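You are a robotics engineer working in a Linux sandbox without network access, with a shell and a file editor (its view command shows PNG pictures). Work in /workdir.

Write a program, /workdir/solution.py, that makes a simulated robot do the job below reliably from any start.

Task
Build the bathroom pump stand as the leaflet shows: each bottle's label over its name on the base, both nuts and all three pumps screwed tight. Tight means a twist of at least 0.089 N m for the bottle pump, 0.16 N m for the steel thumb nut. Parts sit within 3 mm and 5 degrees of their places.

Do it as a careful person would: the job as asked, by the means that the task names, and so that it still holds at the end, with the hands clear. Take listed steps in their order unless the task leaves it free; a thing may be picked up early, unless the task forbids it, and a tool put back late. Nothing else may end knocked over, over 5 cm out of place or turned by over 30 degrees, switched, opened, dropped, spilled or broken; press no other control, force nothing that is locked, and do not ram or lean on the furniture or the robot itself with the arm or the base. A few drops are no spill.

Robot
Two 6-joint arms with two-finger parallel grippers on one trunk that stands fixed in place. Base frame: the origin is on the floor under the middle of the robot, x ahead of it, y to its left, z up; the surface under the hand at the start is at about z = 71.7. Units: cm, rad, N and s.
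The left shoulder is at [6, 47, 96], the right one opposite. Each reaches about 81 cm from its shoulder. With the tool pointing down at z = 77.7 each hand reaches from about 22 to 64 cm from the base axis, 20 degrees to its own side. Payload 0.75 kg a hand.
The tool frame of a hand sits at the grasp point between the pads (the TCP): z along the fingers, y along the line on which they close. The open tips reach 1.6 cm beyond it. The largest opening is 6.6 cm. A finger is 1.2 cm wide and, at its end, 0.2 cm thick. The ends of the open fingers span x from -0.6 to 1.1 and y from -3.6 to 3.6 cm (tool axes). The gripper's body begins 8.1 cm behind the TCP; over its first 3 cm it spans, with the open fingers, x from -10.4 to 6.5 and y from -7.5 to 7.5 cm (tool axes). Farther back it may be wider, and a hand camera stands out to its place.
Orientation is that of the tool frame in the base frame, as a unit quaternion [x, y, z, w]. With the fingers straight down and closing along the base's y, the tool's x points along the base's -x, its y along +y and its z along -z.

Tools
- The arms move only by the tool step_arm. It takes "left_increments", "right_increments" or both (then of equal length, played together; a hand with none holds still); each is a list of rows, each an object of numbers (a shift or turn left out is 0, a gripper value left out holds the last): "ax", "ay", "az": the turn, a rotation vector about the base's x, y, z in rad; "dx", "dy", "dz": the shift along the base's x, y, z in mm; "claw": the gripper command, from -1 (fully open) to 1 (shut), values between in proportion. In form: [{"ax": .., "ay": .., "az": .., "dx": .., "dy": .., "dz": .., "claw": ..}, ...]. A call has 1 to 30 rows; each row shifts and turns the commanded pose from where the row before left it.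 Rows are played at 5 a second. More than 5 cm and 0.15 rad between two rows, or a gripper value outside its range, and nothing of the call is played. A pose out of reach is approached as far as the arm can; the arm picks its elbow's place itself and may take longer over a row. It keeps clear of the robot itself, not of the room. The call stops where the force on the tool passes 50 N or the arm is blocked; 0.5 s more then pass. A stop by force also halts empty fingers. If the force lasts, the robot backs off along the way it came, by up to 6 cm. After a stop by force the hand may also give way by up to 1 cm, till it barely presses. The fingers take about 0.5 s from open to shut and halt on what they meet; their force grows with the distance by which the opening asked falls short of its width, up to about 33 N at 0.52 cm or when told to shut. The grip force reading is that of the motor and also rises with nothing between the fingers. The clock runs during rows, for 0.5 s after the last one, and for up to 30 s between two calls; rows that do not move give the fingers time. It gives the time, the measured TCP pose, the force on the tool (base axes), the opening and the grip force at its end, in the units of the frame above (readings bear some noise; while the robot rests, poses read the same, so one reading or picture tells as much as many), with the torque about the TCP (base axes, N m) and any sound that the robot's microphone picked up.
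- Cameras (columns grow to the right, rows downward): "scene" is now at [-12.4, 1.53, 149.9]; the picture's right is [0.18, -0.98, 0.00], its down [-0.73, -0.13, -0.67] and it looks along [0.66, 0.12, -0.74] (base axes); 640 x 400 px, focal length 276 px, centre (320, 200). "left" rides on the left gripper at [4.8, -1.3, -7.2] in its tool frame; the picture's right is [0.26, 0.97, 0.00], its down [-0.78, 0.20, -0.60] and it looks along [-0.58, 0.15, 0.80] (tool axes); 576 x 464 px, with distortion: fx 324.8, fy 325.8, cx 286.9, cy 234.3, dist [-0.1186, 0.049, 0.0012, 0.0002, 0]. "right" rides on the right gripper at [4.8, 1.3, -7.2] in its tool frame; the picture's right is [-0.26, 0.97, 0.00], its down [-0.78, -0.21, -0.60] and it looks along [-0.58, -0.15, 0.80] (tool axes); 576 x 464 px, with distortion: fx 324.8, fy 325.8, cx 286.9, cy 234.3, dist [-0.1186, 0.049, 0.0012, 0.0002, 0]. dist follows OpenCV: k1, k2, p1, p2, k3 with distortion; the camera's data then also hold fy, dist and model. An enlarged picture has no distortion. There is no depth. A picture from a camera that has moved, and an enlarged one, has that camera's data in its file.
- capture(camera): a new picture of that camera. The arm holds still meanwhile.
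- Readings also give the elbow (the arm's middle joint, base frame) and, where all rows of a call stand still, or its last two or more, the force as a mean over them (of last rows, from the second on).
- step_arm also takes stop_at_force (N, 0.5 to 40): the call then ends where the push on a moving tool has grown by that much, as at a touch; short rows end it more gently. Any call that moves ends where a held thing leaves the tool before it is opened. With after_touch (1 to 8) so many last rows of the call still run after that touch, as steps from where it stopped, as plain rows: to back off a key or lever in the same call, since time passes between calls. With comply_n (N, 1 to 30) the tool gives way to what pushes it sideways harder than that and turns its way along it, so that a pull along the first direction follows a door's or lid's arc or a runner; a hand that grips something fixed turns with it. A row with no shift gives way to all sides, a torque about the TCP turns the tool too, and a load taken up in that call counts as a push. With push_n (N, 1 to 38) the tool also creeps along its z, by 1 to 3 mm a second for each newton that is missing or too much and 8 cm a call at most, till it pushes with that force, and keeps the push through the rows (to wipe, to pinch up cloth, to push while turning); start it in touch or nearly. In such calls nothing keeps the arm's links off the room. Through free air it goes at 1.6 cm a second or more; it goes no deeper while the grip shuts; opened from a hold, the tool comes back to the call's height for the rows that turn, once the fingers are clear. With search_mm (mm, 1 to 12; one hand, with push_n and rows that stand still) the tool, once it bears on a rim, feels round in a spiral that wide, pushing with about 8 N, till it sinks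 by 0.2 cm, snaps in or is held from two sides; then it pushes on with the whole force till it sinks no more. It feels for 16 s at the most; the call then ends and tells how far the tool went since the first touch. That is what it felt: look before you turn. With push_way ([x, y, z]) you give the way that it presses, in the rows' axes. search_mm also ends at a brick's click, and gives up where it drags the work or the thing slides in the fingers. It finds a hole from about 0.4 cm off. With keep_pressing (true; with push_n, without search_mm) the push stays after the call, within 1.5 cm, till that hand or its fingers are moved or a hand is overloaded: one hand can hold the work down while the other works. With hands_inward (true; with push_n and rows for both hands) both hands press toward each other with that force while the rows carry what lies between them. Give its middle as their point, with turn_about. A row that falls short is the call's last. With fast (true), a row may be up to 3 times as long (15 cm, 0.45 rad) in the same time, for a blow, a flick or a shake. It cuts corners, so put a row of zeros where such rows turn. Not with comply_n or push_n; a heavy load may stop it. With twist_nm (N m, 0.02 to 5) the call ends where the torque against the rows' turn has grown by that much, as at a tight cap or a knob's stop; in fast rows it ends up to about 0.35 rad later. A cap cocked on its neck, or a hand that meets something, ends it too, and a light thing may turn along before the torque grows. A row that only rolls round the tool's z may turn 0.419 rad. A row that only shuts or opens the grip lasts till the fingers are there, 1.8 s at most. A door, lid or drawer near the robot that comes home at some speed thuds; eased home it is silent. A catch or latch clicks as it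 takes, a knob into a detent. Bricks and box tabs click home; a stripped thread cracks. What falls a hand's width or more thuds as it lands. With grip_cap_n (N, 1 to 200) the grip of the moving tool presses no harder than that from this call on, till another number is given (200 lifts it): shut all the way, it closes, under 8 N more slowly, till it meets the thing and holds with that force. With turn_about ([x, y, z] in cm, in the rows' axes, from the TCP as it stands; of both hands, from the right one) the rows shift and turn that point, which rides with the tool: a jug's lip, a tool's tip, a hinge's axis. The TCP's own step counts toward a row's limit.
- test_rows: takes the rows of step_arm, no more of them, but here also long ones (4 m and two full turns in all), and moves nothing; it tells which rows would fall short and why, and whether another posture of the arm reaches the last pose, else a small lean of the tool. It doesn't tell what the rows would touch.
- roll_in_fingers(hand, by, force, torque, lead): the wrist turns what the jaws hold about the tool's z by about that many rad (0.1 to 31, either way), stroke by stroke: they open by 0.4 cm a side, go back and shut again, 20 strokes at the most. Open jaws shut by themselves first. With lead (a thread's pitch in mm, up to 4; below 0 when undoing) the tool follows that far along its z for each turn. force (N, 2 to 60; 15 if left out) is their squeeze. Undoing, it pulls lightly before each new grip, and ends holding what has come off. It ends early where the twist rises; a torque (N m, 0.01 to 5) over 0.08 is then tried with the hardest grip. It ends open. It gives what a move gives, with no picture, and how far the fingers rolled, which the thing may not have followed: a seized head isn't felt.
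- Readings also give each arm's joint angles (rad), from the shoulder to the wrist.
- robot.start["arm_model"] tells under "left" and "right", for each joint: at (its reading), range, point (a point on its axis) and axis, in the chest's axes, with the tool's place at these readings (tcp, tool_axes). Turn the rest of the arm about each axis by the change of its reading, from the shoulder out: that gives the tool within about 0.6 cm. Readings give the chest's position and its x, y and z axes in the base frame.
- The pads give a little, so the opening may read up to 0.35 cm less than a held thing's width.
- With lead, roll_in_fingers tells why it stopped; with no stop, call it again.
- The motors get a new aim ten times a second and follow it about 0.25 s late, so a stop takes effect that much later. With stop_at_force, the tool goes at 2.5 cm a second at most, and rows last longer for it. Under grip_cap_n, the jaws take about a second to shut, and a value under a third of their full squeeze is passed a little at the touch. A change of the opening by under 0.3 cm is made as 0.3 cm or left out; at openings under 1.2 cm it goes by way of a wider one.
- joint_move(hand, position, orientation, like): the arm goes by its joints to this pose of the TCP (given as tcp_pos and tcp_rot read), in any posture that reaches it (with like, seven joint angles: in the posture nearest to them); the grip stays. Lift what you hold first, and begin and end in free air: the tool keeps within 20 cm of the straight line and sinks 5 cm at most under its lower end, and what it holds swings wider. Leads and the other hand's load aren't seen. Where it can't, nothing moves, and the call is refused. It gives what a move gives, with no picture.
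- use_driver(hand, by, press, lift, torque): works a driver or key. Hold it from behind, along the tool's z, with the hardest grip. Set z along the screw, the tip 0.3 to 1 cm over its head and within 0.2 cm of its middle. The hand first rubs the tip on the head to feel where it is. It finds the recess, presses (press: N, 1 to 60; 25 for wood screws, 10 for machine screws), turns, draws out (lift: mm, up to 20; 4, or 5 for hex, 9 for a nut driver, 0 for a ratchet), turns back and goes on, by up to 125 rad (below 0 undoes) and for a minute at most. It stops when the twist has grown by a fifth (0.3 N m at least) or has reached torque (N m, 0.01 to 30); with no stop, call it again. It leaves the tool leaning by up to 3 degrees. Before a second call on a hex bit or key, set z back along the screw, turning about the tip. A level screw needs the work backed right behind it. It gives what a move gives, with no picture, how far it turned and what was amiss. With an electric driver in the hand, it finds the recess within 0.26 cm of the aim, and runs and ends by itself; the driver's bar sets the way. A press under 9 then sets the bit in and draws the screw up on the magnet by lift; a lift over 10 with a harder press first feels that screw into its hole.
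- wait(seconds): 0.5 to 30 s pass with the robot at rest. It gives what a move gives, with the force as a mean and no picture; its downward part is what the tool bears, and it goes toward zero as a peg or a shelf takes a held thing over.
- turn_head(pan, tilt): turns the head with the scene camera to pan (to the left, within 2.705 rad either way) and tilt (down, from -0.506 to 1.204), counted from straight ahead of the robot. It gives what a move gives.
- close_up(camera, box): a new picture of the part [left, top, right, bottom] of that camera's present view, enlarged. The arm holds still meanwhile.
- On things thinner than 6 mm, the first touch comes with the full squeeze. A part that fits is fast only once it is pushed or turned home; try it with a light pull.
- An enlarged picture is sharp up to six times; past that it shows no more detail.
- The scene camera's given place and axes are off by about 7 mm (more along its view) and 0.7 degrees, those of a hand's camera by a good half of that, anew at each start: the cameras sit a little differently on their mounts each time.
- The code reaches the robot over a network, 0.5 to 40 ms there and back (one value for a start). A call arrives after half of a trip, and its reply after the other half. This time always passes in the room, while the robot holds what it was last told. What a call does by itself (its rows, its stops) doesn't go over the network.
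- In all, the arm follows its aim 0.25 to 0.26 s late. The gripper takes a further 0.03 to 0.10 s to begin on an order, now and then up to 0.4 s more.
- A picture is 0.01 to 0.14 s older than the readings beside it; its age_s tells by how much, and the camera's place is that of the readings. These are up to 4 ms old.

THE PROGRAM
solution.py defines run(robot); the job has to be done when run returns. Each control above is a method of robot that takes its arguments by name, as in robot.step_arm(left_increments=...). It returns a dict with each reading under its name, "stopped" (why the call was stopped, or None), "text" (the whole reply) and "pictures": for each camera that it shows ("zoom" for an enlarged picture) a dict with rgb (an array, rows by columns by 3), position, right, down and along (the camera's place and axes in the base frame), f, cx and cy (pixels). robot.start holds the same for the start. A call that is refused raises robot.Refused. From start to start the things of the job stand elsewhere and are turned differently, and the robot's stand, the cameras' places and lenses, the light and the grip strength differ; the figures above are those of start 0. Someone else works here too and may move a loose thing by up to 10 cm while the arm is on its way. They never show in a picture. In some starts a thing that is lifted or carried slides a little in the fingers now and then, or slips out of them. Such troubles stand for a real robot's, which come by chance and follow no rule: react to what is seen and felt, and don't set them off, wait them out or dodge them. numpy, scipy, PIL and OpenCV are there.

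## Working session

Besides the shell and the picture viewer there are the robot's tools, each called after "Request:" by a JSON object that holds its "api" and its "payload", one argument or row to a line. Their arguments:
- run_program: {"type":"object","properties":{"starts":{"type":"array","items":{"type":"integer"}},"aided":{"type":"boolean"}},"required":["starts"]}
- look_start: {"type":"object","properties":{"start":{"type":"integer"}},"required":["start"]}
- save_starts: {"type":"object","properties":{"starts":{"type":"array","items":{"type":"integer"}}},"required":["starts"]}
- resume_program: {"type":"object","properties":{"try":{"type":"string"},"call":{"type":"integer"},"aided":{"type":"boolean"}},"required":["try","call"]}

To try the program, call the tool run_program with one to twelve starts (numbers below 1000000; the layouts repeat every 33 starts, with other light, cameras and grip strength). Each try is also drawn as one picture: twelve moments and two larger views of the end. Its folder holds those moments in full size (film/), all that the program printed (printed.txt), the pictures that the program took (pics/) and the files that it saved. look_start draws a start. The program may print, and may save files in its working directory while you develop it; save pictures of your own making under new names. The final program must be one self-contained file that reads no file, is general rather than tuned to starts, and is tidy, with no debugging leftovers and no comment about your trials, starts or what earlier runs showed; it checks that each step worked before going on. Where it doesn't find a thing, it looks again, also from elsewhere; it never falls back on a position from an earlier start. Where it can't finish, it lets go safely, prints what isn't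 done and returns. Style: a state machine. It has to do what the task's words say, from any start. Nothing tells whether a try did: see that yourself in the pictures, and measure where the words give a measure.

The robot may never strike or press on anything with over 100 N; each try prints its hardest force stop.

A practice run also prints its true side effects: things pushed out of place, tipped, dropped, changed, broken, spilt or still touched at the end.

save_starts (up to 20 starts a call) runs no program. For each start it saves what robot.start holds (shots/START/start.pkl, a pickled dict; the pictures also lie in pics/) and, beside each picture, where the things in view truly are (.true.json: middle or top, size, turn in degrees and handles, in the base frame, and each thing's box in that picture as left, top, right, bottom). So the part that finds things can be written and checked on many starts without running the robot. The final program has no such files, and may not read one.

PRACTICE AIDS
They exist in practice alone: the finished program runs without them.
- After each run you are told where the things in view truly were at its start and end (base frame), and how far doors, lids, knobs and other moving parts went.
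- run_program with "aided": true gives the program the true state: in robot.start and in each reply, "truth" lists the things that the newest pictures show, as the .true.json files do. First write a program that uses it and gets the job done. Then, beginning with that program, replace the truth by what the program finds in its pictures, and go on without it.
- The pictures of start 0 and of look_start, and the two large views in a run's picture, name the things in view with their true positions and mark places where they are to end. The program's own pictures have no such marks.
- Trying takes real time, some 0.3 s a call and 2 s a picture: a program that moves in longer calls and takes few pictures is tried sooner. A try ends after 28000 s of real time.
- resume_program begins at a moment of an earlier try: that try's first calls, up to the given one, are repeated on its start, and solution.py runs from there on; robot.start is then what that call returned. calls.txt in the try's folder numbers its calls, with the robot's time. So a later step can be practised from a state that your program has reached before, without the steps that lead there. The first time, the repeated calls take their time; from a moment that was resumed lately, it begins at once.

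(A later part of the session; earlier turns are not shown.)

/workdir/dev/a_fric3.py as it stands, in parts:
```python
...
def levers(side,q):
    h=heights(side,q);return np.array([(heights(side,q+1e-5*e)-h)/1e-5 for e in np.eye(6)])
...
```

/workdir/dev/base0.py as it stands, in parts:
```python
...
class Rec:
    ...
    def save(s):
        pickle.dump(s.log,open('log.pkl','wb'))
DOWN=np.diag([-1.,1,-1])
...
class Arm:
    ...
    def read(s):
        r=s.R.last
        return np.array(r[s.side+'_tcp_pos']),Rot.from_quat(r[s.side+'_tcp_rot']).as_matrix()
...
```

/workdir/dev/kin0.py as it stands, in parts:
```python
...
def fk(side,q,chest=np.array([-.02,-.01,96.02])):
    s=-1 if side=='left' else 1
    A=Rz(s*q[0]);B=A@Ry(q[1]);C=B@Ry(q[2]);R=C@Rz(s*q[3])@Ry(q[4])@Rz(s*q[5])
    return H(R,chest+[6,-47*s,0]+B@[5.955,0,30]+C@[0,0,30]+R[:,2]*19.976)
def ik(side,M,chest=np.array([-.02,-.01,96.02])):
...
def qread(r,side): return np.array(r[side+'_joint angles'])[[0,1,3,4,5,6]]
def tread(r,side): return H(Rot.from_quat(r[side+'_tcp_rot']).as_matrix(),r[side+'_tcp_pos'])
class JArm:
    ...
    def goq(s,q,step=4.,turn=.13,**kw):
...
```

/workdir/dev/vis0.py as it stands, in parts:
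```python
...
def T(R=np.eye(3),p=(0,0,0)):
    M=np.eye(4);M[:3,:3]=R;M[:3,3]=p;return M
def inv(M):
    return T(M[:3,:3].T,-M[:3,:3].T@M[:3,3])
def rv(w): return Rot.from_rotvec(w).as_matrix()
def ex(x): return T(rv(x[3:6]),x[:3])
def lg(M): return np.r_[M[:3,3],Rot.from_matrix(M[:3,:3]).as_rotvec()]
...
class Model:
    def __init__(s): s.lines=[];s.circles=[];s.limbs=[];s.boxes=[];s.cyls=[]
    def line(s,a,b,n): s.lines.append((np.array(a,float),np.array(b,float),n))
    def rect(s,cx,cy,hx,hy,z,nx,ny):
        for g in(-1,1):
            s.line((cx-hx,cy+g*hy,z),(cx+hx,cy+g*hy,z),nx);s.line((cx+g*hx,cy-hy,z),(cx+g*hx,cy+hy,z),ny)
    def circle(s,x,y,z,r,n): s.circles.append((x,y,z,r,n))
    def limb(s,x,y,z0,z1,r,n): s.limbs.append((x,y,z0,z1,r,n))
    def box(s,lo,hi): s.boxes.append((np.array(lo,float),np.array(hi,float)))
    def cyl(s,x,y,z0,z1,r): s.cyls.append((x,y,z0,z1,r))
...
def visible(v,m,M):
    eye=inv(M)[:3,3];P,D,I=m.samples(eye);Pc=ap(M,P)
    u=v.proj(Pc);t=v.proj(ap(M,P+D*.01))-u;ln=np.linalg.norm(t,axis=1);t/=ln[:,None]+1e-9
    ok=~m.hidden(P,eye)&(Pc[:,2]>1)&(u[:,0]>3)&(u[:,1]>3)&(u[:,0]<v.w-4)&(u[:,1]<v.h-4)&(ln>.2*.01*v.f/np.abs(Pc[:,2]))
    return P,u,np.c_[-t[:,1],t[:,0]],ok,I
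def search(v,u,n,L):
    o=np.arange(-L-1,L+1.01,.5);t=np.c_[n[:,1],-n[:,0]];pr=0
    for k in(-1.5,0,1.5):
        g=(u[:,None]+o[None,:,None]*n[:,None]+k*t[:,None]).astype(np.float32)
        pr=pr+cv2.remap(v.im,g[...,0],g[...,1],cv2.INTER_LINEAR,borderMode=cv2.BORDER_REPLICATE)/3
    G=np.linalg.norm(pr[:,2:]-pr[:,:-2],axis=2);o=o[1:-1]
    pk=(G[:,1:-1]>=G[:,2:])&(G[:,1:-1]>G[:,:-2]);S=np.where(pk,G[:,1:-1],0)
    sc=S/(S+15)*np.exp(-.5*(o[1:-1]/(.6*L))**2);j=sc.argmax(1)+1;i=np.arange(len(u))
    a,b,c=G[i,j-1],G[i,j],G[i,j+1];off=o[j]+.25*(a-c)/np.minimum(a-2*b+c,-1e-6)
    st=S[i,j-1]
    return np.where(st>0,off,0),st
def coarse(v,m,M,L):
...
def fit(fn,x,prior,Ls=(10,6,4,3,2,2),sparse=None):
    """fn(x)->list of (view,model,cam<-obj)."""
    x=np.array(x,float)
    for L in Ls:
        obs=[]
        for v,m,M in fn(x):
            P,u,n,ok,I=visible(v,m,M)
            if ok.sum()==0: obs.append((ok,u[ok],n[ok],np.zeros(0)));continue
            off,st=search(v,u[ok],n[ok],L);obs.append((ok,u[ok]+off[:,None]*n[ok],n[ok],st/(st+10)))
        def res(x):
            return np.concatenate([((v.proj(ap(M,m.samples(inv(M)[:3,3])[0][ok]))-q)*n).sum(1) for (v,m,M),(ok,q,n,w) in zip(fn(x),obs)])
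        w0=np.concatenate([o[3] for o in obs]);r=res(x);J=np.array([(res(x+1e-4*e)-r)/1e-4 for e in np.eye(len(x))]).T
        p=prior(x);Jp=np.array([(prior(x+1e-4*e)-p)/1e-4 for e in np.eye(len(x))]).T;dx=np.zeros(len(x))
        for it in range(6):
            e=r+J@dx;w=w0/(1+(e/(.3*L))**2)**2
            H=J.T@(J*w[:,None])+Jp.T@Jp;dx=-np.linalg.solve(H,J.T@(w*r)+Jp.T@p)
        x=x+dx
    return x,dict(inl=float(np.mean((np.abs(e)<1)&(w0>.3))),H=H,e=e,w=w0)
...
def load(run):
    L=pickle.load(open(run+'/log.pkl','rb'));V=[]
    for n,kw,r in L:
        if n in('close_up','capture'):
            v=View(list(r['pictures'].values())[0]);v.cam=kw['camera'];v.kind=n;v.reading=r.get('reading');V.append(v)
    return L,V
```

```bash
cd /workdir
python3 - <<'EOF'
import re
s=open('/workdir/dev/vis0.py').read()
s=s.replace("""    def line(s,a,b,n): s.lines.append((np.array(a,float),np.array(b,float),n))
    def rect(s,cx,cy,hx,hy,z,nx,ny):
        for g in(-1,1):
            s.line((cx-hx,cy+g*hy,z),(cx+hx,cy+g*hy,z),nx);s.line((cx+g*hx,cy-hy,z),(cx+g*hx,cy+hy,z),ny)
    def circle(s,x,y,z,r,n): s.circles.append((x,y,z,r,n))
    def limb(s,x,y,z0,z1,r,n): s.limbs.append((x,y,z0,z1,r,n))""","""    def line(s,a,b,n,pol=0): s.lines.append((np.array(a,float),np.array(b,float),n));s.pl.append(pol)
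    def rect(s,cx,cy,hx,hy,z,nx,ny,pol=0):
        for g in(-1,1):
            s.line((cx+g*hx,cy+g*hy,z),(cx-g*hx,cy+g*hy,z),nx,pol);s.line((cx+g*hx,cy-g*hy,z),(cx+g*hx,cy+g*hy,z),ny,pol)
    def circle(s,x,y,z,r,n,pol=0): s.circles.append((x,y,z,r,n));s.pc.append(pol)
    def limb(s,x,y,z0,z1,r,n): s.limbs.append((x,y,z0,z1,r,n));s.pb.append(0)""")
s=s.replace("s.boxes=[];s.cyls=[]\n","s.boxes=[];s.cyls=[];s.pl=[];s.pc=[];s.pb=[]\n")
s=s.replace("    return P,u,np.c_[-t[:,1],t[:,0]],ok,I","""    if getattr(v,'mask',None) is not None:
        k=np.clip(np.round(u),0,[v.w-1,v.h-1]).astype(int);ok&=~v.mask[k[:,1],k[:,0]]
    return P,u,np.c_[t[:,1],-t[:,0]],ok,np.array(m.pl+m.pc+m.pb)[I]""")
s=s.replace("def search(v,u,n,L):","def search(v,u,n,L,pol):")
s=s.replace("G=np.linalg.norm(pr[:,2:]-pr[:,:-2],axis=2);o=o[1:-1]","d=pr[:,2:]-pr[:,:-2];G=np.linalg.norm(d,axis=2)*(d.sum(2)*pol[:,None]>=0);o=o[1:-1]")
s=s.replace("search(v,u[ok],n[ok],L)","search(v,u[ok],n[ok],L,I[ok])")
open('/workdir/dev/vis0.py','w').write(s)
EOF
cat > dev/m_cal.py <<'EOF'
from vis0 import *
import sys
names='th px pr zs sr st pitch rim fo fi wi hx hy lx l0 l1'.split()
g0=np.array([.75,11.6,.6,12.,.3,.2,6.22,2.65,2.65,2.5,2.39,12.75,3.35,2.05,.8,2.15])
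def base(g,pockets=True):
    th,px,pr,zs,sr,st,pitch,rim,fo,fi,wi,hx,hy,lx,l0,l1=g
    m=Model();m.box((-12.7,-3.3,0),(12.7,3.3,th));m.rect(0,0,hx,hy,th,30,14,1)
    for s in(-1,1):
        m.cyl(s*px,0,th,zs,pr);m.cyl(s*px,0,zs,13.8,st);m.limb(s*px,0,th+1,zs,pr,16);m.limb(s*px,0,zs,13.6,sr,4)
        m.circle(s*px,0,zs,pr,24,1);m.circle(s*px,0,13.8,st,12,1)
    for k in(-1,0,1):
        c=k*pitch
        if pockets:
            m.rect(c,0,fo,fo,rim,8,8,1);m.rect(c,0,fi,fi,rim,6,6,-1);m.rect(c,0,wi,wi,th,4,4,1)
            if k: m.rect(c,(l0+l1)/2,lx,(l1-l0)/2,th+.03,6,3,-1)
        for s in(-1,1):
            m.box((c+s*2.53-.14,-2.67,th),(c+s*2.53+.14,2.67,rim-.1));m.box((c-2.67,s*2.53-.14,th),(c+2.67,s*2.53+.14,rim-.1))
    return m
def multi(v,m,M,rng,n,sig=.015,L=70):
    best=None
    for k in range(n):
        Mk=M@ex(np.r_[rng.normal(0,sig*15,3),rng.normal(0,sig,3)]*(k>0))
        if k<3: d,s=coarse(v,m,Mk,L);M0=T(rv([-d[1]/v.f,d[0]/v.f,0]))@Mk
        else: M0=best[1]@ex(np.r_[rng.normal(0,.05,3),rng.normal(0,sig,3)])
        x,info=fit(lambda x:[(v,m,M0@ex(x))],np.zeros(6),lambda x:x/[1,1,1,.1,.1,.1],Ls=(16,12,8,6,4,3,2))
        if best is None or info['inl']>best[0]: best=(info['inl'],M0@ex(x))
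    return best
def getviews(run):
    L,V=load(run);b=[t for t in L[0][2]['truth'] if t['name']=='pump stand base'][0]
    B=T(rv([0,0,np.radians(b['yaw'])]),np.array(b['centre'])-[0,0,6.9])
    V=V[1:]
    for side in('left','right'):
        W=[v for v in V if v.cam==side];mask=np.percentile([v.rgb.max(2) for v in W],70,axis=0)<55
        mask=cv2.dilate(cv2.morphologyEx(mask.astype(np.uint8),cv2.MORPH_OPEN,np.ones((7,7))),np.ones((15,15)))>0
        for v in W: v.mask=mask
    return L,V,B
if __name__=='__main__':
    run=sys.argv[1];L,V,B=getviews(run);m=base(g0);rng=np.random.default_rng(0);Ms=[];qs=[]
    for v in V:
        q,M=multi(v,m,inv(v.T)@B,rng,9);Ms.append(M);qs.append(q)
    print(np.round(qs,2));pickle.dump((Ms,qs),open(run+'/Ms.pkl','wb'))
    use=[i for i in range(len(V)) if qs[i]>np.median(qs)][:14]
    free=[0,2,3,4,5,6,7,8,9,10,11,12,13,14,15]
    def G(x): g=g0.copy();g[free]+=x[:len(free)];return g
    def fn(x):
        m=base(G(x));return [(V[i],m,Ms[i]@ex(x[len(free)+6*k:][:6])) for k,i in enumerate(use)]
    x,info=fit(fn,np.zeros(len(free)+6*len(use)),lambda x:x/1.,Ls=(3,3,2,2,2,1.5,1.5))
    print(dict(zip(names,G(x).round(2).tolist())),round(info['inl'],3))
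EOF
export OMP_NUM_THREADS=1; (python3 dev/m_cal.py runs/006_start0 > v/o0 & python3 dev/m_cal.py runs/006_start9 >v/o9; wait); time python3 dev/m_cal.py runs/006_start13; cat v/o0 v/o9
```

```text
[0.72 0.73 0.76 0.59 0.68 0.7  0.71 0.64 0.72 0.68 0.7  0.7  0.67 0.61 0.75 0.81 0.74 0.7  0.74 0.7  0.83 0.79 0.72 0.68 0.72 0.73 0.8  0.72 0.77 0.66 0.69 0.8  0.67 0.73 0.65 0.68 0.68 0.78 0.71
 0.69 0.7  0.72 0.72 0.69 0.68]
{'th': 0.65, 'px': 11.6, 'pr': 0.59, 'zs': 11.97, 'sr': 0.29, 'st': 0.2, 'pitch': 6.25, 'rim': 2.65, 'fo': 2.71, 'fi': 2.52, 'wi': 2.38, 'hx': 12.81, 'hy': 3.29, 'lx': 2.1, 'l0': 0.95, 'l1': 2.38} 0.863
[0.73 0.65 0.66 0.69 0.63 0.61 0.68 0.65 0.58 0.69 0.69 0.7  0.68 0.69 0.73 0.68 0.7  0.71 0.68 0.71 0.68 0.7  0.65 0.65 0.69 0.76 0.71 0.71 0.65 0.65 0.75 0.69 0.72 0.69 0.7  0.71 0.75 0.65 0.69
 0.74 0.72 0.66 0.66 0.73 0.71]
{'th': 0.65, 'px': 11.6, 'pr': 0.59, 'zs': 11.99, 'sr': 0.28, 'st': 0.19, 'pitch': 6.25, 'rim': 2.68, 'fo': 2.72, 'fi': 2.51, 'wi': 2.4, 'hx': 12.78, 'hy': 3.3, 'lx': 2.11, 'l0': 0.98, 'l1': 2.38} 0.833
[0.73 0.68 0.76 0.73 0.7  0.71 0.72 0.68 0.74 0.74 0.7  0.72 0.68 0.72 0.69 0.69 0.81 0.63 0.71 0.73 0.68 0.73 0.73 0.79 0.75 0.71 0.78 0.65 0.7  0.76 0.65 0.76 0.71 0.76 0.69 0.63 0.65 0.69 0.78
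 0.66 0.7  0.79 0.75 0.78 0.67]
{'th': 0.62, 'px': 11.6, 'pr': 0.59, 'zs': 11.98, 'sr': 0.28, 'st': 0.2, 'pitch': 6.26, 'rim': 2.65, 'fo': 2.72, 'fi': 2.51, 'wi': 2.39, 'hx': 12.79, 'hy': 3.31, 'lx': 2.1, 'l0': 1.0, 'l1': 2.4} 0.859
real	1m10.547s
user	1m6.624s
sys	0m3.484s
```

```bash
cd /workdir; sed -i 's/^g0=np.array(.*/g0=np.array([.62,11.6,.59,11.99,.285,.2,6.25,2.65,2.715,2.51,2.39,12.79,3.3,2.1,.97,2.38])/' dev/m_cal.py
cat > dev/m_cal2.py <<'EOF'
from m_cal import *
run=sys.argv[1];L,V,B=getviews(run);m=base(g0);Ms,qs=pickle.load(open(run+'/Ms.pkl','rb'));rng=np.random.default_rng(1);out=[]
for v,M in zip(V,Ms):
    best=None
    for k in range(5):
        M0=M@ex(np.r_[rng.normal(0,.03,3),rng.normal(0,.012,3)]*(k>0))
        x,info=fit(lambda x:[(v,m,M0@ex(x))],np.zeros(6),lambda x:x/[1,1,1,.1,.1,.1],Ls=(10,6,4,3,2,2,1.5))
        if best is None or info['inl']>best[0]: best=(info['inl'],M0@ex(x));M=best[1]
    out.append(dict(cam=v.cam,T=v.T,M=best[1],q=best[0],reading=v.reading))
print(np.round([o['q'] for o in out],2))
pickle.dump((out,B,{k:v for k,v in L[0][2].items()}),open(run+'/cal.pkl','wb'))
EOF
export OMP_NUM_THREADS=1; (python3 dev/m_cal2.py runs/006_start0 & python3 dev/m_cal2.py runs/006_start9 ; wait);  python3 dev/m_cal2.py runs/006_start13
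cat > dev/a_cal.py <<'EOF'
from vis0 import *
import sys
from scipy.optimize import least_squares
exec(open('dev/kin0.py').read())
from a_fric3 import levers
np.set_printoptions(precision=3,suppress=True,linewidth=220)
for run in sys.argv[1:]:
    out,B,st=pickle.load(open(run+'/cal.pkl','rb'));ch=np.array(st['chest position'])
    e=lg(inv(out[0]['T'])@B@inv(out[0]['M']));print(run,'scene',e[:3],np.degrees(e[3:]))
    for side in('left','right'):
        O=[o for o in out if o['cam']==side];HE=inv(tread(O[0]['reading'],side))@O[0]['T']
        Q=np.array([qread(o['reading'],side) for o in O]);G=np.array([levers(side,q) for q in Q]);tau=G@[1.35,1,0,0,.2];TR=[tread(o['reading'],side) for o in O]
        E=np.array([lg(inv(t)@B@inv(o['M'])@inv(HE)) for o,t in zip(O,TR)])
        print(' ',side,'raw tcp err mean',E[:,:3].mean(0),np.degrees(E[:,3:].mean(0)),'sd',E[:,:3].std(0),np.degrees(E[:,3:].std(0)))
        def pred(x,k):
            dq=x[12:18]-x[18:24]*tau[k]-x[24:30]*G[k,:,2]
            return ex(np.r_[x[30:33],0,0,0])@fk(side,Q[k]+dq,ch)@inv(fk(side,Q[k],ch))@TR[k]@HE@ex(x[:6])
        def res(x):
            Bx=B@ex(x[6:12]);return np.array([lg(inv(O[k]['M'])@inv(pred(x,k))@Bx) for k in range(len(O))])
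        for name,use in(('handeye+base',range(12)),('+offsets',range(18)),('+sag',range(24)),('+sag2',range(30))):
            use=list(use)
            def X(y): x=np.zeros(33);x[use]=y;return x
            sig=np.r_[.5,.5,.5,.01,.01,.01,.05,.05,.05,.001,.001,.006,[.05]*6,[.05]*6,[.05]*6,1,1,1]
            f=least_squares(lambda y:np.r_[(res(X(y))/[.05,.05,.08,.005,.005,.002]).ravel(),y/sig[use]],np.zeros(len(use)),loss='soft_l1');x=X(f.x);r=res(x)
            print('   ',name,'rms',r[:,:3].std(0),np.degrees(r[:,3:].std(0)),'he',x[:3],np.degrees(x[3:6]),'off',np.degrees(x[12:18]).round(1),'sag',np.degrees(x[18:24]).round(1),np.degrees(x[24:30]).round(1) if len(use)>24 else '')
EOF
python3 dev/a_cal.py runs/006_start0 runs/006_start9 runs/006_start13
```

```text
[0.87 0.82 0.86 0.84 0.81 0.88 0.8  0.82 0.87 0.91 0.81 0.82 0.82 0.83 0.84 0.84 0.87 0.82 0.8  0.81 0.85 0.89 0.88 0.84 0.84 0.78 0.88 0.76 0.78 0.87 0.87 0.88 0.84 0.85 0.81 0.64 0.77 0.82 0.88
 0.78 0.88 0.88 0.84 0.87 0.73]
[0.84 0.8  0.78 0.78 0.68 0.66 0.83 0.76 0.66 0.81 0.9  0.85 0.83 0.76 0.85 0.84 0.76 0.81 0.8  0.81 0.85 0.81 0.83 0.83 0.81 0.91 0.82 0.82 0.65 0.8  0.8  0.72 0.88 0.79 0.73 0.86 0.83 0.79 0.85
 0.83 0.85 0.81 0.8  0.84 0.86]
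[0.85 0.84 0.85 0.6  0.83 0.82 0.84 0.73 0.81 0.8  0.83 0.83 0.8  0.62 0.86 0.87 0.89 0.89 0.85 0.84 0.9  0.9  0.83 0.82 0.88 0.88 0.94 0.84 0.89 0.68 0.82 0.82 0.76 0.83 0.77 0.83 0.82 0.86 0.83
 0.81 0.83 0.81 0.86 0.86 0.83]
runs/006_start0 scene [-0.464 -0.569 -0.308] [-0.277 -0.39   0.432]
  left raw tcp err mean [ 0.043 -0.396 -0.155] [ 1.549  0.496 -1.66 ] sd [0.453 0.585 0.589] [2.252 2.209 0.881]
    handeye+base rms [0.937 0.5   1.032] [0.907 0.632 0.865] he [-0.135 -0.789  1.623] [ 0.367 -1.301  1.991] off [0. 0. 0. 0. 0. 0.] sag [0. 0. 0. 0. 0. 0.] 
    +offsets rms [0.04  0.037 0.06 ] [0.247 0.113 0.064] he [-0.37  -0.085  0.006] [-0.181 -0.199 -0.165] off [-2.1 -0.2  0.4  3.   1.9  1. ] sag [0. 0. 0. 0. 0. 0.] 
    +sag rms [0.041 0.04  0.053] [0.194 0.134 0.061] he [-0.369 -0.032 -0.079] [-0.224 -0.203 -0.16 ] off [-2.   0.4  0.1  3.   1.9  1. ] sag [-0.  -0.2  0.  -1.6 -1.6  0. ] 
    +sag2 rms [0.032 0.031 0.053] [0.168 0.118 0.062] he [-0.38   0.004 -0.063] [-0.434 -0.265 -0.183] off [-2.1  0.3  0.7  3.   1.9  1.1] sag [-0.  -0.2 -0.5 -1.5 -1.6 -0. ] [ 0.   0.  -0.1 -0.3 -0.2  0.2]
  right raw tcp err mean [ 0.642  0.153 -0.527] [ 0.204 -0.241 -1.59 ] sd [0.672 0.535 0.096] [1.746 1.922 0.634]
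    handeye+base rms [0.277 0.7   0.637] [0.499 0.53  0.942] he [-0.024 -0.86   0.849] [-0.132 -0.394  1.381] off [0. 0. 0. 0. 0. 0.] sag [0. 0. 0. 0. 0. 0.] 
    +offsets rms [0.032 0.139 0.06 ] [0.096 0.086 0.09 ] he [-0.018 -0.205 -0.793] [-0.404  0.029 -0.021] off [ 0.   0.   0.  -1.9  1.9 -0.7] sag [0. 0. 0. 0. 0. 0.] 
    +sag rms [0.031 0.132 0.058] [0.115 0.102 0.091] he [-0.021 -0.19  -0.816] [-0.426  0.041 -0.023] off [ 0.1  0.4  0.3 -1.9  1.9 -0.7] sag [-0.  -0.1 -0.5 -0.7  0.4  0. ] 
    +sag2 rms [0.033 0.129 0.057] [0.109 0.104 0.087] he [-0.018 -0.207 -0.829] [-0.449  0.036 -0.024] off [ 0.1  0.4  0.3 -1.9  1.9 -0.7] sag [ 0.  -0.1 -0.5 -0.8  0.6 -0. ] [-0.   0.   0.   0.  -0.   0.1]
runs/006_start9 scene [ 0.555 -0.812  0.831] [ 0.234 -0.201 -0.536]
  left raw tcp err mean [ 0.755 -0.349 -0.213] [-0.881 -0.311  1.29 ] sd [0.676 0.51  0.269] [3.154 3.717 1.821]
    handeye+base rms [1.216 1.099 1.503] [1.357 0.595 1.095] he [-0.838 -1.507  0.432] [-0.455  2.107 -3.393] off [0. 0. 0. 0. 0. 0.] sag [0. 0. 0. 0. 0. 0.] 
    +offsets rms [0.129 0.215 0.099] [0.211 0.19  0.117] he [-0.203 -0.333 -1.064] [-0.342  0.411  0.284] off [ 0.5  0.4 -0.1 -4.5  2.2  0.1] sag [0. 0. 0. 0. 0. 0.] 
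    +sag rms [0.101 0.187 0.099] [0.298 0.255 0.132] he [-0.193 -0.394 -0.891] [-0.375  0.377  0.274] off [ 0.8  1.5  1.  -4.5  2.2  0.2] sag [-0.  -0.5 -1.7 -1.8  0.7  0. ] 
    +sag2 rms [0.099 0.18  0.094] [0.277 0.249 0.128] he [-0.215 -0.365 -0.963] [-0.366  0.416  0.273] off [ 0.8  1.6  2.1 -4.5  2.2  0.3] sag [-0.  -0.6 -2.7 -1.6  0.9  0. ] [ 0.   0.2 -0.1 -0.   0.2  0.3]
  right raw tcp err mean [ 0.21   0.276 -0.031] [-0.037 -0.327  0.454] sd [0.604 0.66  0.159] [1.29  1.026 0.117]
    handeye+base rms [0.335 0.24  0.217] [0.606 0.259 0.75 ] he [ 0.051 -1.     1.42 ] [-0.174  0.318 -0.707] off [0. 0. 0. 0. 0. 0.] sag [0. 0. 0. 0. 0. 0.] 
    +offsets rms [0.05  0.03  0.077] [0.09 0.11 0.09] he [ 0.14  -0.089 -0.227] [-0.22   0.173  0.154] off [-0.5 -0.  -0.1  0.3  1.7  0.6] sag [0. 0. 0. 0. 0. 0.] 
    +sag rms [0.048 0.03  0.083] [0.087 0.111 0.089] he [ 0.134 -0.082 -0.231] [-0.237  0.188  0.148] off [-0.6  0.5 -0.   0.3  1.7  0.6] sag [-0.  -0.2 -0.3 -0.7  0.4  0. ] 
    +sag2 rms [0.041 0.03  0.081] [0.068 0.113 0.078] he [ 0.116 -0.106 -0.271] [-0.175  0.184  0.156] off [-0.5  0.5 -0.1  0.3  1.7  0.6] sag [-0.  -0.2 -0.3 -0.8  0.8  0. ] [-0.   0.   0.1  0.1 -0.   0. ]
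runs/006_start13 scene [-0.026  0.134 -1.263] [-0.286  0.623  0.135]
  left raw tcp err mean [ 0.192  0.183 -0.179] [-0.239 -0.321  2.58 ] sd [0.228 0.236 0.108] [0.374 0.377 0.125]
    handeye+base rms [0.111 0.249 0.185] [0.168 0.166 0.183] he [ 0.509  0.206 -0.71 ] [-0.292 -1.62   2.697] off [0. 0. 0. 0. 0. 0.] sag [0. 0. 0. 0. 0. 0.] 
    +offsets rms [0.056 0.035 0.061] [0.193 0.1   0.065] he [ 0.245  0.025 -0.351] [-0.199  0.168  0.241] off [ 0.1  0.5 -0.5  0.4 -0.4 -2.6] sag [0. 0. 0. 0. 0. 0.] 
    +sag rms [0.058 0.031 0.061] [0.179 0.093 0.066] he [ 0.242  0.037 -0.37 ] [-0.191  0.178  0.228] off [ 0.1  0.3 -0.9  0.5 -0.5 -2.6] sag [ 0.   0.1  0.6  0.4 -1.   0. ] 
    +sag2 rms [0.054 0.031 0.062] [0.162 0.087 0.06 ] he [ 0.239  0.048 -0.4  ] [-0.171  0.179  0.24 ] off [ 0.1  0.2 -1.1  0.5 -0.5 -2.6] sag [ 0.   0.2  0.8  0.4 -1.6 -0. ] [ 0.   0.1 -0.2  0.   0.2  0.2]
  right raw tcp err mean [-0.328 -0.063 -0.419] [-0.015 -0.278  0.808] sd [0.15  0.179 0.208] [0.902 1.029 0.419]
    handeye+base rms [0.355 0.341 0.553] [0.227 0.238 0.248] he [ 0.014  0.366 -0.126] [-0.485  0.566 -1.483] off [0. 0. 0. 0. 0. 0.] sag [0. 0. 0. 0. 0. 0.] 
    +offsets rms [0.037 0.033 0.048] [0.145 0.09  0.067] he [ 0.014  0.489 -0.194] [-0.399 -0.166 -0.154] off [-0.6  0.2 -0.1  1.6  0.2  0.1] sag [0. 0. 0. 0. 0. 0.] 
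    +sag rms [0.035 0.028 0.043] [0.151 0.083 0.067] he [ 0.018  0.475 -0.177] [-0.394 -0.17  -0.152] off [-0.6  0.  -0.7  1.6  0.2  0.1] sag [ 0.   0.1  0.6  0.4 -0.9  0. ] 
    +sag2 rms [0.029 0.028 0.044] [0.146 0.09  0.064] he [ 0.018  0.489 -0.191] [-0.352 -0.175 -0.145] off [-0.6  0.1 -0.6  1.6  0.2  0.1] sag [ 0.   0.1  0.5  0.3 -1.   0. ] [-0.   0.1 -0.1  0.   0.1  0. ]
```

```bash
cd /workdir
cat > dev/e5.py <<'EOF'
def run(robot):
    R=Rec(robot)
    arms={s:JArm(R,s) for s in('left','right')}
    try:
        pc=robot.start['pictures']['scene'];print(pc['position'],pc['f'],pc['rgb'].shape,robot.start['head pan, tilt'],robot.start['chest position'],robot.start['pictures']['left']['f'],robot.start['pictures']['right']['f'],robot.start['left_tcp_pos'],robot.start['right_tcp_pos'])
        for A in arms.values():
            M=A.cmd.copy();M[2,3]=108;c=ik(A.side,M,A.chest)
            if c: A.goq(c[0] if c[0][4]>0 else c[-1])
            A.goq(np.array([-.9,-.6,2.05,0,1.7,0]))
        R.turn_head(pan=0,tilt=.95)
        pc=R.capture(camera='scene')['pictures']['scene']
        P=np.array([[x,y,z] for x in(17,78) for y in(-62,70) for z in(72,86)]);d=P-pc['position'];u=np.c_[d@pc['right'],d@pc['down']]/(d@pc['along'])[:,None]*pc['f']+[pc['cx'],pc['cy']]
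        lo=np.maximum(u.min(0),0);hi=np.minimum(u.max(0),[640,400]);z=900/pc['f'];sz=np.array([640,400])/z
        n=np.ceil((hi-lo-sz*.25)/(sz*.75)).astype(int);print(pc['position'],lo,hi,n)
        for y in np.linspace(lo[1],hi[1]-sz[1],n[1]):
            for x in np.linspace(lo[0],hi[0]-sz[0],n[0]):
                R.close_up(camera='scene',box=[float(a) for a in(x,y,x+sz[0],y+sz[1])])
    finally:
        R.save()
EOF
cat dev/base0.py dev/kin0.py dev/e5.py > solution.py; df -h /workdir | tail -1
```

```text
/dev/vda        252G  1.8G   80G   3% /
```

Request:
{"api": "run_program", "payload": {
  "starts": [0,1,2,3,4,5,6,7,8,9],
  "aided": true
}}

```text
start 0: the program ran to its end; ended at 12 s after 14 calls; force stops 0; side effects: none; picture: runs/007_start0/film.png
truly, at the start (base frame, cm): pump stand base middle [29.8, 7.2, 78.6], turned -84.0 degrees; square shampoo bottle middle [28.3, 34.5, 78.4], turned -80.0 degrees; square conditioner bottle middle [38.4, 39.9, 78.4], turned 166.0 degrees; square body wash bottle middle [48.0, 53.6, 78.4], turned 44.0 degrees; collar plate middle [45.9, 11.8, 73.5], turned -69.0 degrees; bottle pump middle [57.9, -25.5, 74.0], turned -126.0 degrees; bottle pump middle [56.2, -11.7, 73.1], turned -173.0 degrees; bottle pump middle [35.0, -13.7, 73.1], turned 141.0 degrees; steel thumb nut middle [47.4, -40.6, 72.4], turned 93.0 degrees; steel thumb nut middle [30.1, -32.4, 72.4], turned -94.0 degrees; wooden pump holder middle [50.1, -17.8, 77.1], turned -82.0 degrees; wooden plate rest middle [45.9, 11.8, 72.5], turned -69.0 degrees; pump stand leaflet middle [68.9, 18.4, 84.9], turned -85.0 degrees
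truly, at the end (base frame, cm): pump stand base middle [29.8, 7.2, 78.6], turned -84.0 degrees; square shampoo bottle middle [28.3, 34.5, 78.4], turned -80.0 degrees; square conditioner bottle middle [38.4, 39.9, 78.4], turned 166.0 degrees; square body wash bottle middle [48.0, 53.6, 78.4], turned 44.0 degrees; collar plate middle [45.9, 11.8, 73.5], turned -69.0 degrees; bottle pump middle [57.9, -25.5, 74.0], turned -126.0 degrees; bottle pump middle [56.2, -11.7, 73.1], turned -173.0 degrees; bottle pump middle [35.0, -13.7, 73.1], turned 141.0 degrees; steel thumb nut middle [47.4, -40.6, 72.4], turned 93.0 degrees; steel thumb nut middle [30.1, -32.4, 72.4], turned -94.0 degrees
[-12.4    1.53 149.9 ] 276.0 (400, 640, 3) [0.183, 0.834] [-0.02, -0.01, 96.02] 324.8 324.8 [40.36, 25.9, 104.09] [32.95, -12.48, 100.75]
[-12.96   0.   148.96] [ 38.798 100.659] [569.486 270.294] [4 2]

start 1: the program ran to its end; ended at 13 s after 14 calls; force stops 0; side effects: none; picture: runs/007_start1/film.png
truly, at the start (base frame, cm): pump stand base middle [27.5, 16.5, 77.9], turned 90.0 degrees; square shampoo bottle middle [50.3, 46.6, 77.7], turned 113.0 degrees; square conditioner bottle middle [38.0, 14.7, 77.7], turned 85.0 degrees; square body wash bottle middle [33.4, 35.5, 77.7], turned -136.0 degrees; collar plate middle [47.2, 3.0, 72.9], turned -85.0 degrees; bottle pump middle [29.2, -19.6, 72.9], turned 95.0 degrees; bottle pump middle [32.9, -0.8, 72.3], turned 37.0 degrees; bottle pump middle [24.4, -7.1, 72.3], turned -175.0 degrees; steel thumb nut middle [53.3, -12.8, 71.7], turned 59.0 degrees; steel thumb nut middle [29.6, -20.6, 71.7], turned -4.0 degrees; wooden plate rest middle [47.2, 3.0, 71.8], turned -85.0 degrees; wooden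 pump holder middle [51.7, -28.1, 76.4], turned -89.0 degrees; pump stand leaflet middle [66.5, 13.4, 84.3], turned -88.0 degrees
truly, at the end (base frame, cm): pump stand base middle [27.5, 16.5, 77.9], turned 90.0 degrees; square shampoo bottle middle [50.3, 46.6, 77.7], turned 113.0 degrees; square conditioner bottle middle [38.0, 14.7, 77.7], turned 85.0 degrees; square body wash bottle middle [33.4, 35.5, 77.7], turned -136.0 degrees; collar plate middle [47.2, 3.0, 72.9], turned -85.0 degrees; bottle pump middle [29.2, -19.6, 72.9], turned 95.0 degrees; bottle pump middle [32.9, -0.8, 72.3], turned 37.0 degrees; bottle pump middle [24.4, -7.1, 72.3], turned -175.0 degrees; steel thumb nut middle [53.3, -12.8, 71.7], turned 59.0 degrees; steel thumb nut middle [29.6, -20.6, 71.7], turned -4.0 degrees
[-12.83   3.23 149.99] 252.9 (400, 640, 3) [0.389, 0.824] [-0.01, 0.01, 96.02] 324.8 324.8 [37.54, 18.34, 100.04] [33.97, -9.17, 96.98]
[-12.94   0.01 148.98] [ 62.424 109.909] [548.916 265.523] [4 2]

start 2: the program ran to its end; ended at 12 s after 13 calls; force stops 0; side effects: none; picture: runs/007_start2/film.png
truly, at the start (base frame, cm): pump stand base middle [35.0, 0.2, 78.6], turned -76.0 degrees; square shampoo bottle middle [56.6, 28.4, 78.4], turned -92.0 degrees; square conditioner bottle middle [34.4, 19.8, 78.4], turned -53.0 degrees; square body wash bottle middle [44.9, 18.7, 78.4], turned -22.0 degrees; collar plate middle [54.6, -2.8, 73.6], turned -81.0 degrees; bottle pump middle [38.9, -17.8, 73.2], turned -19.0 degrees; bottle pump middle [31.2, -41.9, 73.2], turned 30.0 degrees; bottle pump middle [49.1, -52.3, 73.2], turned -50.0 degrees; steel thumb nut middle [51.5, -19.5, 72.4], turned 55.0 degrees; steel thumb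 nut middle [29.0, -55.4, 72.4], turned -160.0 degrees; wooden pump holder middle [43.7, -42.5, 82.9], turned 75.0 degrees; wooden plate rest middle [54.6, -2.8, 72.5], turned -81.0 degrees; pump stand leaflet middle [73.2, -15.1, 85.0], turned -109.0 degrees
truly, at the end (base frame, cm): pump stand base middle [35.0, 0.2, 78.6], turned -76.0 degrees; square shampoo bottle middle [56.6, 28.4, 78.4], turned -92.0 degrees; square conditioner bottle middle [34.4, 19.8, 78.4], turned -53.0 degrees; square body wash bottle middle [44.9, 18.7, 78.4], turned -22.0 degrees; collar plate middle [54.6, -2.8, 73.6], turned -81.0 degrees; bottle pump middle [38.9, -17.8, 73.2], turned -19.0 degrees; bottle pump middle [31.2, -41.9, 73.2], turned 30.0 degrees; bottle pump middle [49.1, -52.3, 73.2], turned -50.0 degrees; steel thumb nut middle [51.5, -19.5, 72.4], turned 55.0 degrees; steel thumb nut middle [29.0, -55.4, 72.4], turned -160.0 degrees; wooden pump holder middle [43.7, -42.5, 82.9], turned 75.0 degrees
[-12.04  -1.48 150.46] 252.4 (400, 640, 3) [-0.169, 0.771] [0.01, 0.01, 96.0] 324.8 324.8 [35.1, 3.88, 102.14] [36.32, -20.43, 100.52]
[-12.95  -0.02 148.97] [ 62.18  109.289] [547.575 264.649] [4 2]

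start 3: the program ran to its end; ended at 12 s after 14 calls; force stops 0; side effects: none; picture: runs/007_start3/film.png
truly, at the start (base frame, cm): pump stand base middle [33.9, 17.0, 79.4], turned -70.0 degrees; square shampoo bottle middle [71.8, 28.0, 79.1], turned 80.0 degrees; square conditioner bottle middle [55.9, 22.3, 79.1], turned -113.0 degrees; square body wash bottle middle [46.0, 43.7, 79.1], turned 170.0 degrees; collar plate middle [52.1, 3.9, 74.3], turned -97.0 degrees; bottle pump middle [42.0, -13.3, 73.7], turned 136.0 degrees; bottle pump middle [34.6, -27.0, 73.7], turned 83.0 degrees; bottle pump middle [35.1, -17.2, 73.7], turned 143.0 degrees; steel thumb nut middle [33.1, -18.0, 73.1], turned 45.0 degrees; steel thumb nut middle [38.7, -43.3, 73.1], turned 39.0 degrees; wooden pump holder middle [48.0, -27.8, 77.8], turned -97.0 degrees; wooden plate rest middle [52.1, 3.9, 73.2], turned -97.0 degrees; pump stand leaflet middle [70.0, -5.3, 85.7], turned -88.0 degrees
truly, at the end (base frame, cm): pump stand base middle [33.9, 17.0, 79.4], turned -70.0 degrees; square shampoo bottle middle [71.8, 28.0, 79.1], turned 80.0 degrees; square conditioner bottle middle [55.9, 22.3, 79.1], turned -113.0 degrees; square body wash bottle middle [46.0, 43.7, 79.1], turned 170.0 degrees; collar plate middle [52.1, 3.9, 74.3], turned -97.0 degrees; bottle pump middle [42.0, -13.3, 73.7], turned 136.0 degrees; bottle pump middle [34.6, -27.0, 73.7], turned 83.0 degrees; bottle pump middle [35.1, -17.2, 73.7], turned 143.0 degrees; steel thumb nut middle [33.1, -18.0, 73.1], turned 45.0 degrees; steel thumb nut middle [38.7, -43.3, 73.1], turned 39.0 degrees
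[-12.43   0.38 149.66] 251.1 (400, 640, 3) [0.045, 0.864] [-0.01, 0.02, 96.01] 324.8 324.8 [32.23, 14.53, 100.79] [38.0, -17.09, 98.59]
[-12.95   0.   148.98] [ 63.97  110.169] [546.854 264.331] [4 2]

start 4: the program ran to its end; ended at 13 s after 14 calls; force stops 0; side effects: none; picture: runs/007_start4/film.png
truly, at the start (base frame, cm): pump stand base middle [33.7, 8.1, 78.5], turned 72.0 degrees; square shampoo bottle middle [43.3, 28.5, 78.2], turned 125.0 degrees; square conditioner bottle middle [51.3, 39.1, 78.2], turned 150.0 degrees; square body wash bottle middle [33.6, 37.1, 78.2], turned -92.0 degrees; collar plate middle [53.9, 9.9, 73.4], turned -76.0 degrees; bottle pump middle [39.8, 4.2, 73.0], turned 137.0 degrees; bottle pump middle [56.9, -6.8, 73.1], turned 74.0 degrees; bottle pump middle [37.7, -3.3, 73.0], turned 64.0 degrees; steel thumb nut middle [51.6, -44.0, 72.2], turned 97.0 degrees; steel thumb nut middle [51.0, -7.1, 72.2], turned 141.0 degrees; wooden pump holder middle [61.0, -21.3, 76.9], turned -76.0 degrees; wooden plate rest middle [53.9, 9.9, 72.3], turned -76.0 degrees
truly, at the end (base frame, cm): pump stand base middle [33.7, 8.1, 78.5], turned 72.0 degrees; square shampoo bottle middle [43.3, 28.5, 78.2], turned 125.0 degrees; square conditioner bottle middle [51.3, 39.1, 78.2], turned 150.0 degrees; square body wash bottle middle [33.6, 37.1, 78.2], turned -92.0 degrees; collar plate middle [53.9, 9.9, 73.4], turned -76.0 degrees; bottle pump middle [39.8, 4.2, 73.0], turned 137.0 degrees; bottle pump middle [56.9, -6.8, 73.1], turned 74.0 degrees; bottle pump middle [37.7, -3.3, 73.0], turned 64.0 degrees; steel thumb nut middle [51.6, -44.0, 72.2], turned 97.0 degrees; steel thumb nut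 middle [51.0, -7.1, 72.2], turned 141.0 degrees
[-13.65  -0.28 148.23] 321.2 (400, 640, 3) [-0.04, 1.051] [-0.01, -0.0, 96.0] 324.8 324.8 [36.68, 19.87, 101.33] [38.69, -15.32, 96.0]
[-12.96   0.   148.96] [ 0.   84.51] [610.088 281.652] [4 2]

start 5: the program ran to its end; ended at 13 s after 14 calls; force stops 0; side effects: none; picture: runs/007_start5/film.png
truly, at the start (base frame, cm): pump stand base middle [27.2, -3.7, 79.5], turned -86.0 degrees; square shampoo bottle middle [44.2, 42.6, 79.3], turned 11.0 degrees; square conditioner bottle middle [38.6, 14.4, 79.3], turned 34.0 degrees; square body wash bottle middle [41.0, 22.4, 79.3], turned 8.0 degrees; collar plate middle [52.9, 3.3, 74.4], turned -69.0 degrees; bottle pump middle [37.5, -11.8, 73.9], turned 68.0 degrees; bottle pump middle [33.2, -38.4, 73.9], turned 3.0 degrees; bottle pump middle [33.1, -30.7, 74.1], turned 50.0 degrees; steel thumb nut middle [55.5, -47.1, 73.3], turned 109.0 degrees; steel thumb nut middle [57.6, -13.6, 73.3], turned -55.0 degrees; wooden pump holder middle [49.7, -30.1, 78.0], turned -88.0 degrees; wooden plate rest middle [52.9, 3.3, 73.4], turned -69.0 degrees; pump stand leaflet middle [72.3, -7.8, 85.9], turned -87.0 degrees
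truly, at the end (base frame, cm): pump stand base middle [27.2, -3.7, 79.5], turned -86.0 degrees; square shampoo bottle middle [44.2, 42.6, 79.3], turned 11.0 degrees; square conditioner bottle middle [38.6, 14.4, 79.3], turned 34.0 degrees; square body wash bottle middle [41.0, 22.4, 79.3], turned 8.0 degrees; collar plate middle [52.9, 3.3, 74.4], turned -69.0 degrees; bottle pump middle [37.5, -11.8, 73.9], turned 68.0 degrees; bottle pump middle [33.2, -38.4, 73.9], turned 3.0 degrees; bottle pump middle [33.1, -30.7, 74.1], turned 50.0 degrees; steel thumb nut middle [55.5, -47.1, 73.3], turned 109.0 degrees; steel thumb nut middle [57.6, -13.6, 73.3], turned -55.0 degrees
[-13.63  -0.18 148.24] 265.7 (400, 640, 3) [-0.024, 1.047] [-0.01, 0.0, 96.02] 324.8 324.8 [34.81, 5.88, 101.04] [37.79, -28.33, 98.53]
[-12.96  -0.01 148.96] [ 48.638 104.379] [559.601 267.886] [4 2]

start 6: the program ran to its end; ended at 12 s after 14 calls; force stops 0; side effects: none; picture: runs/007_start6/film.png
truly, at the start (base frame, cm): pump stand base middle [41.3, -4.5, 79.4], turned -87.0 degrees; square shampoo bottle middle [29.0, 12.5, 79.1], turned 56.0 degrees; square conditioner bottle middle [25.8, 22.9, 79.1], turned -148.0 degrees; square body wash bottle middle [30.2, 33.0, 79.1], turned 99.0 degrees; collar plate middle [55.4, 7.6, 74.3], turned -90.0 degrees; bottle pump middle [47.3, -27.9, 73.6], turned 135.0 degrees; bottle pump middle [50.9, -47.4, 73.7], turned 170.0 degrees; bottle pump middle [42.7, -42.8, 73.7], turned 116.0 degrees; steel thumb nut middle [60.5, -13.1, 73.1], turned 75.0 degrees; steel thumb nut middle [41.4, -37.7, 73.1], turned -99.0 degrees; wooden plate rest middle [55.4, 7.6, 73.2], turned -90.0 degrees; wooden pump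 holder middle [57.3, -32.9, 77.8], turned -84.0 degrees; pump stand leaflet middle [75.8, 12.7, 85.7], turned -83.0 degrees
truly, at the end (base frame, cm): pump stand base middle [41.3, -4.5, 79.4], turned -87.0 degrees; square shampoo bottle middle [29.0, 12.5, 79.1], turned 56.0 degrees; square conditioner bottle middle [25.8, 22.9, 79.1], turned -148.0 degrees; square body wash bottle middle [30.2, 33.0, 79.1], turned 99.0 degrees; collar plate middle [55.4, 7.6, 74.3], turned -90.0 degrees; bottle pump middle [47.3, -27.9, 73.6], turned 135.0 degrees; bottle pump middle [50.9, -47.4, 73.7], turned 170.0 degrees; bottle pump middle [42.7, -42.8, 73.7], turned 116.0 degrees; steel thumb nut middle [60.5, -13.1, 73.1], turned 75.0 degrees; steel thumb nut middle [41.4, -37.7, 73.1], turned -99.0 degrees
[-14.1   -1.   147.88] 271.4 (400, 640, 3) [-0.15, 1.101] [-0.0, -0.0, 96.0] 324.8 324.8 [38.76, 15.45, 97.94] [35.09, -22.61, 106.48]
[-12.95   0.   148.97] [ 43.359 102.708] [565.278 269.427] [4 2]

start 7: the program ran to its end; ended at 13 s after 14 calls; force stops 0; side effects: none; picture: runs/007_start7/film.png
truly, at the start (base frame, cm): pump stand base middle [38.7, 8.8, 78.8], turned 106.0 degrees; square shampoo bottle middle [58.1, 47.9, 78.6], turned 130.0 degrees; square conditioner bottle middle [35.1, 27.7, 78.6], turned 65.0 degrees; square body wash bottle middle [44.5, 28.7, 78.6], turned 31.0 degrees; collar plate middle [57.7, 8.6, 73.8], turned -90.0 degrees; bottle pump middle [67.5, -22.4, 73.4], turned 145.0 degrees; bottle pump middle [41.7, -21.8, 73.4], turned 60.0 degrees; bottle pump middle [50.0, -32.1, 73.2], turned -87.0 degrees; steel thumb nut middle [50.3, -1.3, 72.6], turned -82.0 degrees; steel thumb nut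 middle [32.1, -15.8, 72.6], turned -101.0 degrees; wooden plate rest middle [57.7, 8.6, 72.7], turned -90.0 degrees; pump stand leaflet middle [79.8, 15.7, 85.2], turned -81.0 degrees
truly, at the end (base frame, cm): pump stand base middle [38.7, 8.8, 78.8], turned 106.0 degrees; square shampoo bottle middle [58.1, 47.9, 78.6], turned 130.0 degrees; square conditioner bottle middle [35.1, 27.7, 78.6], turned 65.0 degrees; square body wash bottle middle [44.5, 28.7, 78.6], turned 31.0 degrees; collar plate middle [57.7, 8.6, 73.8], turned -90.0 degrees; bottle pump middle [67.5, -22.4, 73.4], turned 145.0 degrees; bottle pump middle [41.7, -21.8, 73.4], turned 60.0 degrees; bottle pump middle [50.0, -32.1, 73.2], turned -87.0 degrees; steel thumb nut middle [50.3, -1.3, 72.6], turned -82.0 degrees; steel thumb nut middle [32.1, -15.8, 72.6], turned -101.0 degrees
[-11.83   1.31 150.79] 267.7 (400, 640, 3) [0.147, 0.733] [-0.01, 0.01, 96.01] 324.8 324.8 [37.88, 17.45, 97.08] [28.08, -6.73, 102.37]
[-12.95   0.01 148.98] [ 47.363 104.301] [562.164 268.948] [4 2]

start 8: the program ran to its end; ended at 13 s after 14 calls; force stops 0; side effects: none; picture: runs/007_start8/film.png
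truly, at the start (base frame, cm): pump stand base middle [44.1, 18.6, 79.8], turned -105.0 degrees; square shampoo bottle middle [71.8, 33.3, 79.5], turned 91.0 degrees; square conditioner bottle middle [57.6, 56.0, 79.5], turned -135.0 degrees; square body wash bottle middle [58.2, 31.7, 79.5], turned 47.0 degrees; collar plate middle [52.6, -2.6, 74.7], turned -96.0 degrees; bottle pump middle [31.1, -4.0, 74.1], turned 79.0 degrees; bottle pump middle [52.0, -49.7, 74.1], turned -33.0 degrees; bottle pump middle [58.2, -18.1, 74.3], turned -45.0 degrees; steel thumb nut middle [57.1, -13.6, 73.5], turned -94.0 degrees; steel thumb nut middle [26.4, -0.8, 73.5], turned -178.0 degrees; wooden plate rest middle [52.6, -2.6, 73.6], turned -96.0 degrees; wooden pump holder middle [48.4, -34.4, 78.2], turned -96.0 degrees; pump stand leaflet middle [72.8, -4.9, 86.1], turned -96.0 degrees
truly, at the end (base frame, cm): pump stand base middle [44.1, 18.6, 79.8], turned -105.0 degrees; square shampoo bottle middle [71.8, 33.3, 79.5], turned 91.0 degrees; square conditioner bottle middle [57.6, 56.0, 79.5], turned -135.0 degrees; square body wash bottle middle [58.2, 31.7, 79.5], turned 47.0 degrees; collar plate middle [52.6, -2.6, 74.7], turned -96.0 degrees; bottle pump middle [31.1, -4.0, 74.1], turned 79.0 degrees; bottle pump middle [52.0, -49.7, 74.1], turned -33.0 degrees; bottle pump middle [58.2, -18.1, 74.3], turned -45.0 degrees; steel thumb nut middle [57.1, -13.6, 73.5], turned -94.0 degrees; steel thumb nut middle [26.4, -0.8, 73.5], turned -178.0 degrees
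[-12.38   0.57 149.76] 291.4 (400, 640, 3) [0.068, 0.852] [-0.0, 0.01, 96.0] 324.8 324.8 [31.53, 16.22, 106.36] [33.77, -10.18, 102.75]
[-12.95   0.01 148.99] [23.207 95.918] [583.596 275.127] [4 2]

start 9: the program ran to its end; ended at 12 s after 14 calls; force stops 0; side effects: none; picture: runs/007_start9/film.png
truly, at the start (base frame, cm): pump stand base middle [38.3, 6.6, 78.2], turned -79.0 degrees; square shampoo bottle middle [57.2, 27.2, 78.0], turned -91.0 degrees; square conditioner bottle middle [36.4, 29.1, 78.0], turned 21.0 degrees; square body wash bottle middle [50.9, 55.5, 78.0], turned 169.0 degrees; collar plate middle [57.9, 4.6, 73.2], turned -92.0 degrees; bottle pump middle [58.2, -32.1, 72.8], turned 28.0 degrees; bottle pump middle [42.6, -19.5, 72.8], turned 39.0 degrees; bottle pump middle [47.4, -28.6, 72.8], turned -86.0 degrees; steel thumb nut middle [27.1, -33.7, 72.0], turned 63.0 degrees; steel thumb nut middle [30.4, -11.4, 72.0], turned 60.0 degrees; wooden pump holder middle [52.2, -28.0, 76.7], turned -95.0 degrees; wooden plate rest middle [57.9, 4.6, 72.1], turned -92.0 degrees
truly, at the end (base frame, cm): pump stand base middle [38.3, 6.6, 78.2], turned -79.0 degrees; square shampoo bottle middle [57.2, 27.2, 78.0], turned -91.0 degrees; square conditioner bottle middle [36.4, 29.1, 78.0], turned 21.0 degrees; square body wash bottle middle [50.9, 55.5, 78.0], turned 169.0 degrees; collar plate middle [57.9, 4.6, 73.2], turned -92.0 degrees; bottle pump middle [58.2, -32.1, 72.8], turned 28.0 degrees; bottle pump middle [42.6, -19.5, 72.8], turned 39.0 degrees; bottle pump middle [47.4, -28.6, 72.8], turned -86.0 degrees; steel thumb nut middle [27.1, -33.7, 72.0], turned 63.0 degrees; steel thumb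 nut middle [30.4, -11.4, 72.0], turned 60.0 degrees
[-12.26   1.6  150.13] 302.5 (400, 640, 3) [0.187, 0.808] [-0.01, 0.01, 95.99] 324.8 324.8 [32.69, 13.45, 101.16] [31.77, -15.45, 103.8]
[-12.96   0.02 148.96] [12.162 90.995] [593.771 277.26 ] [4 2]
```

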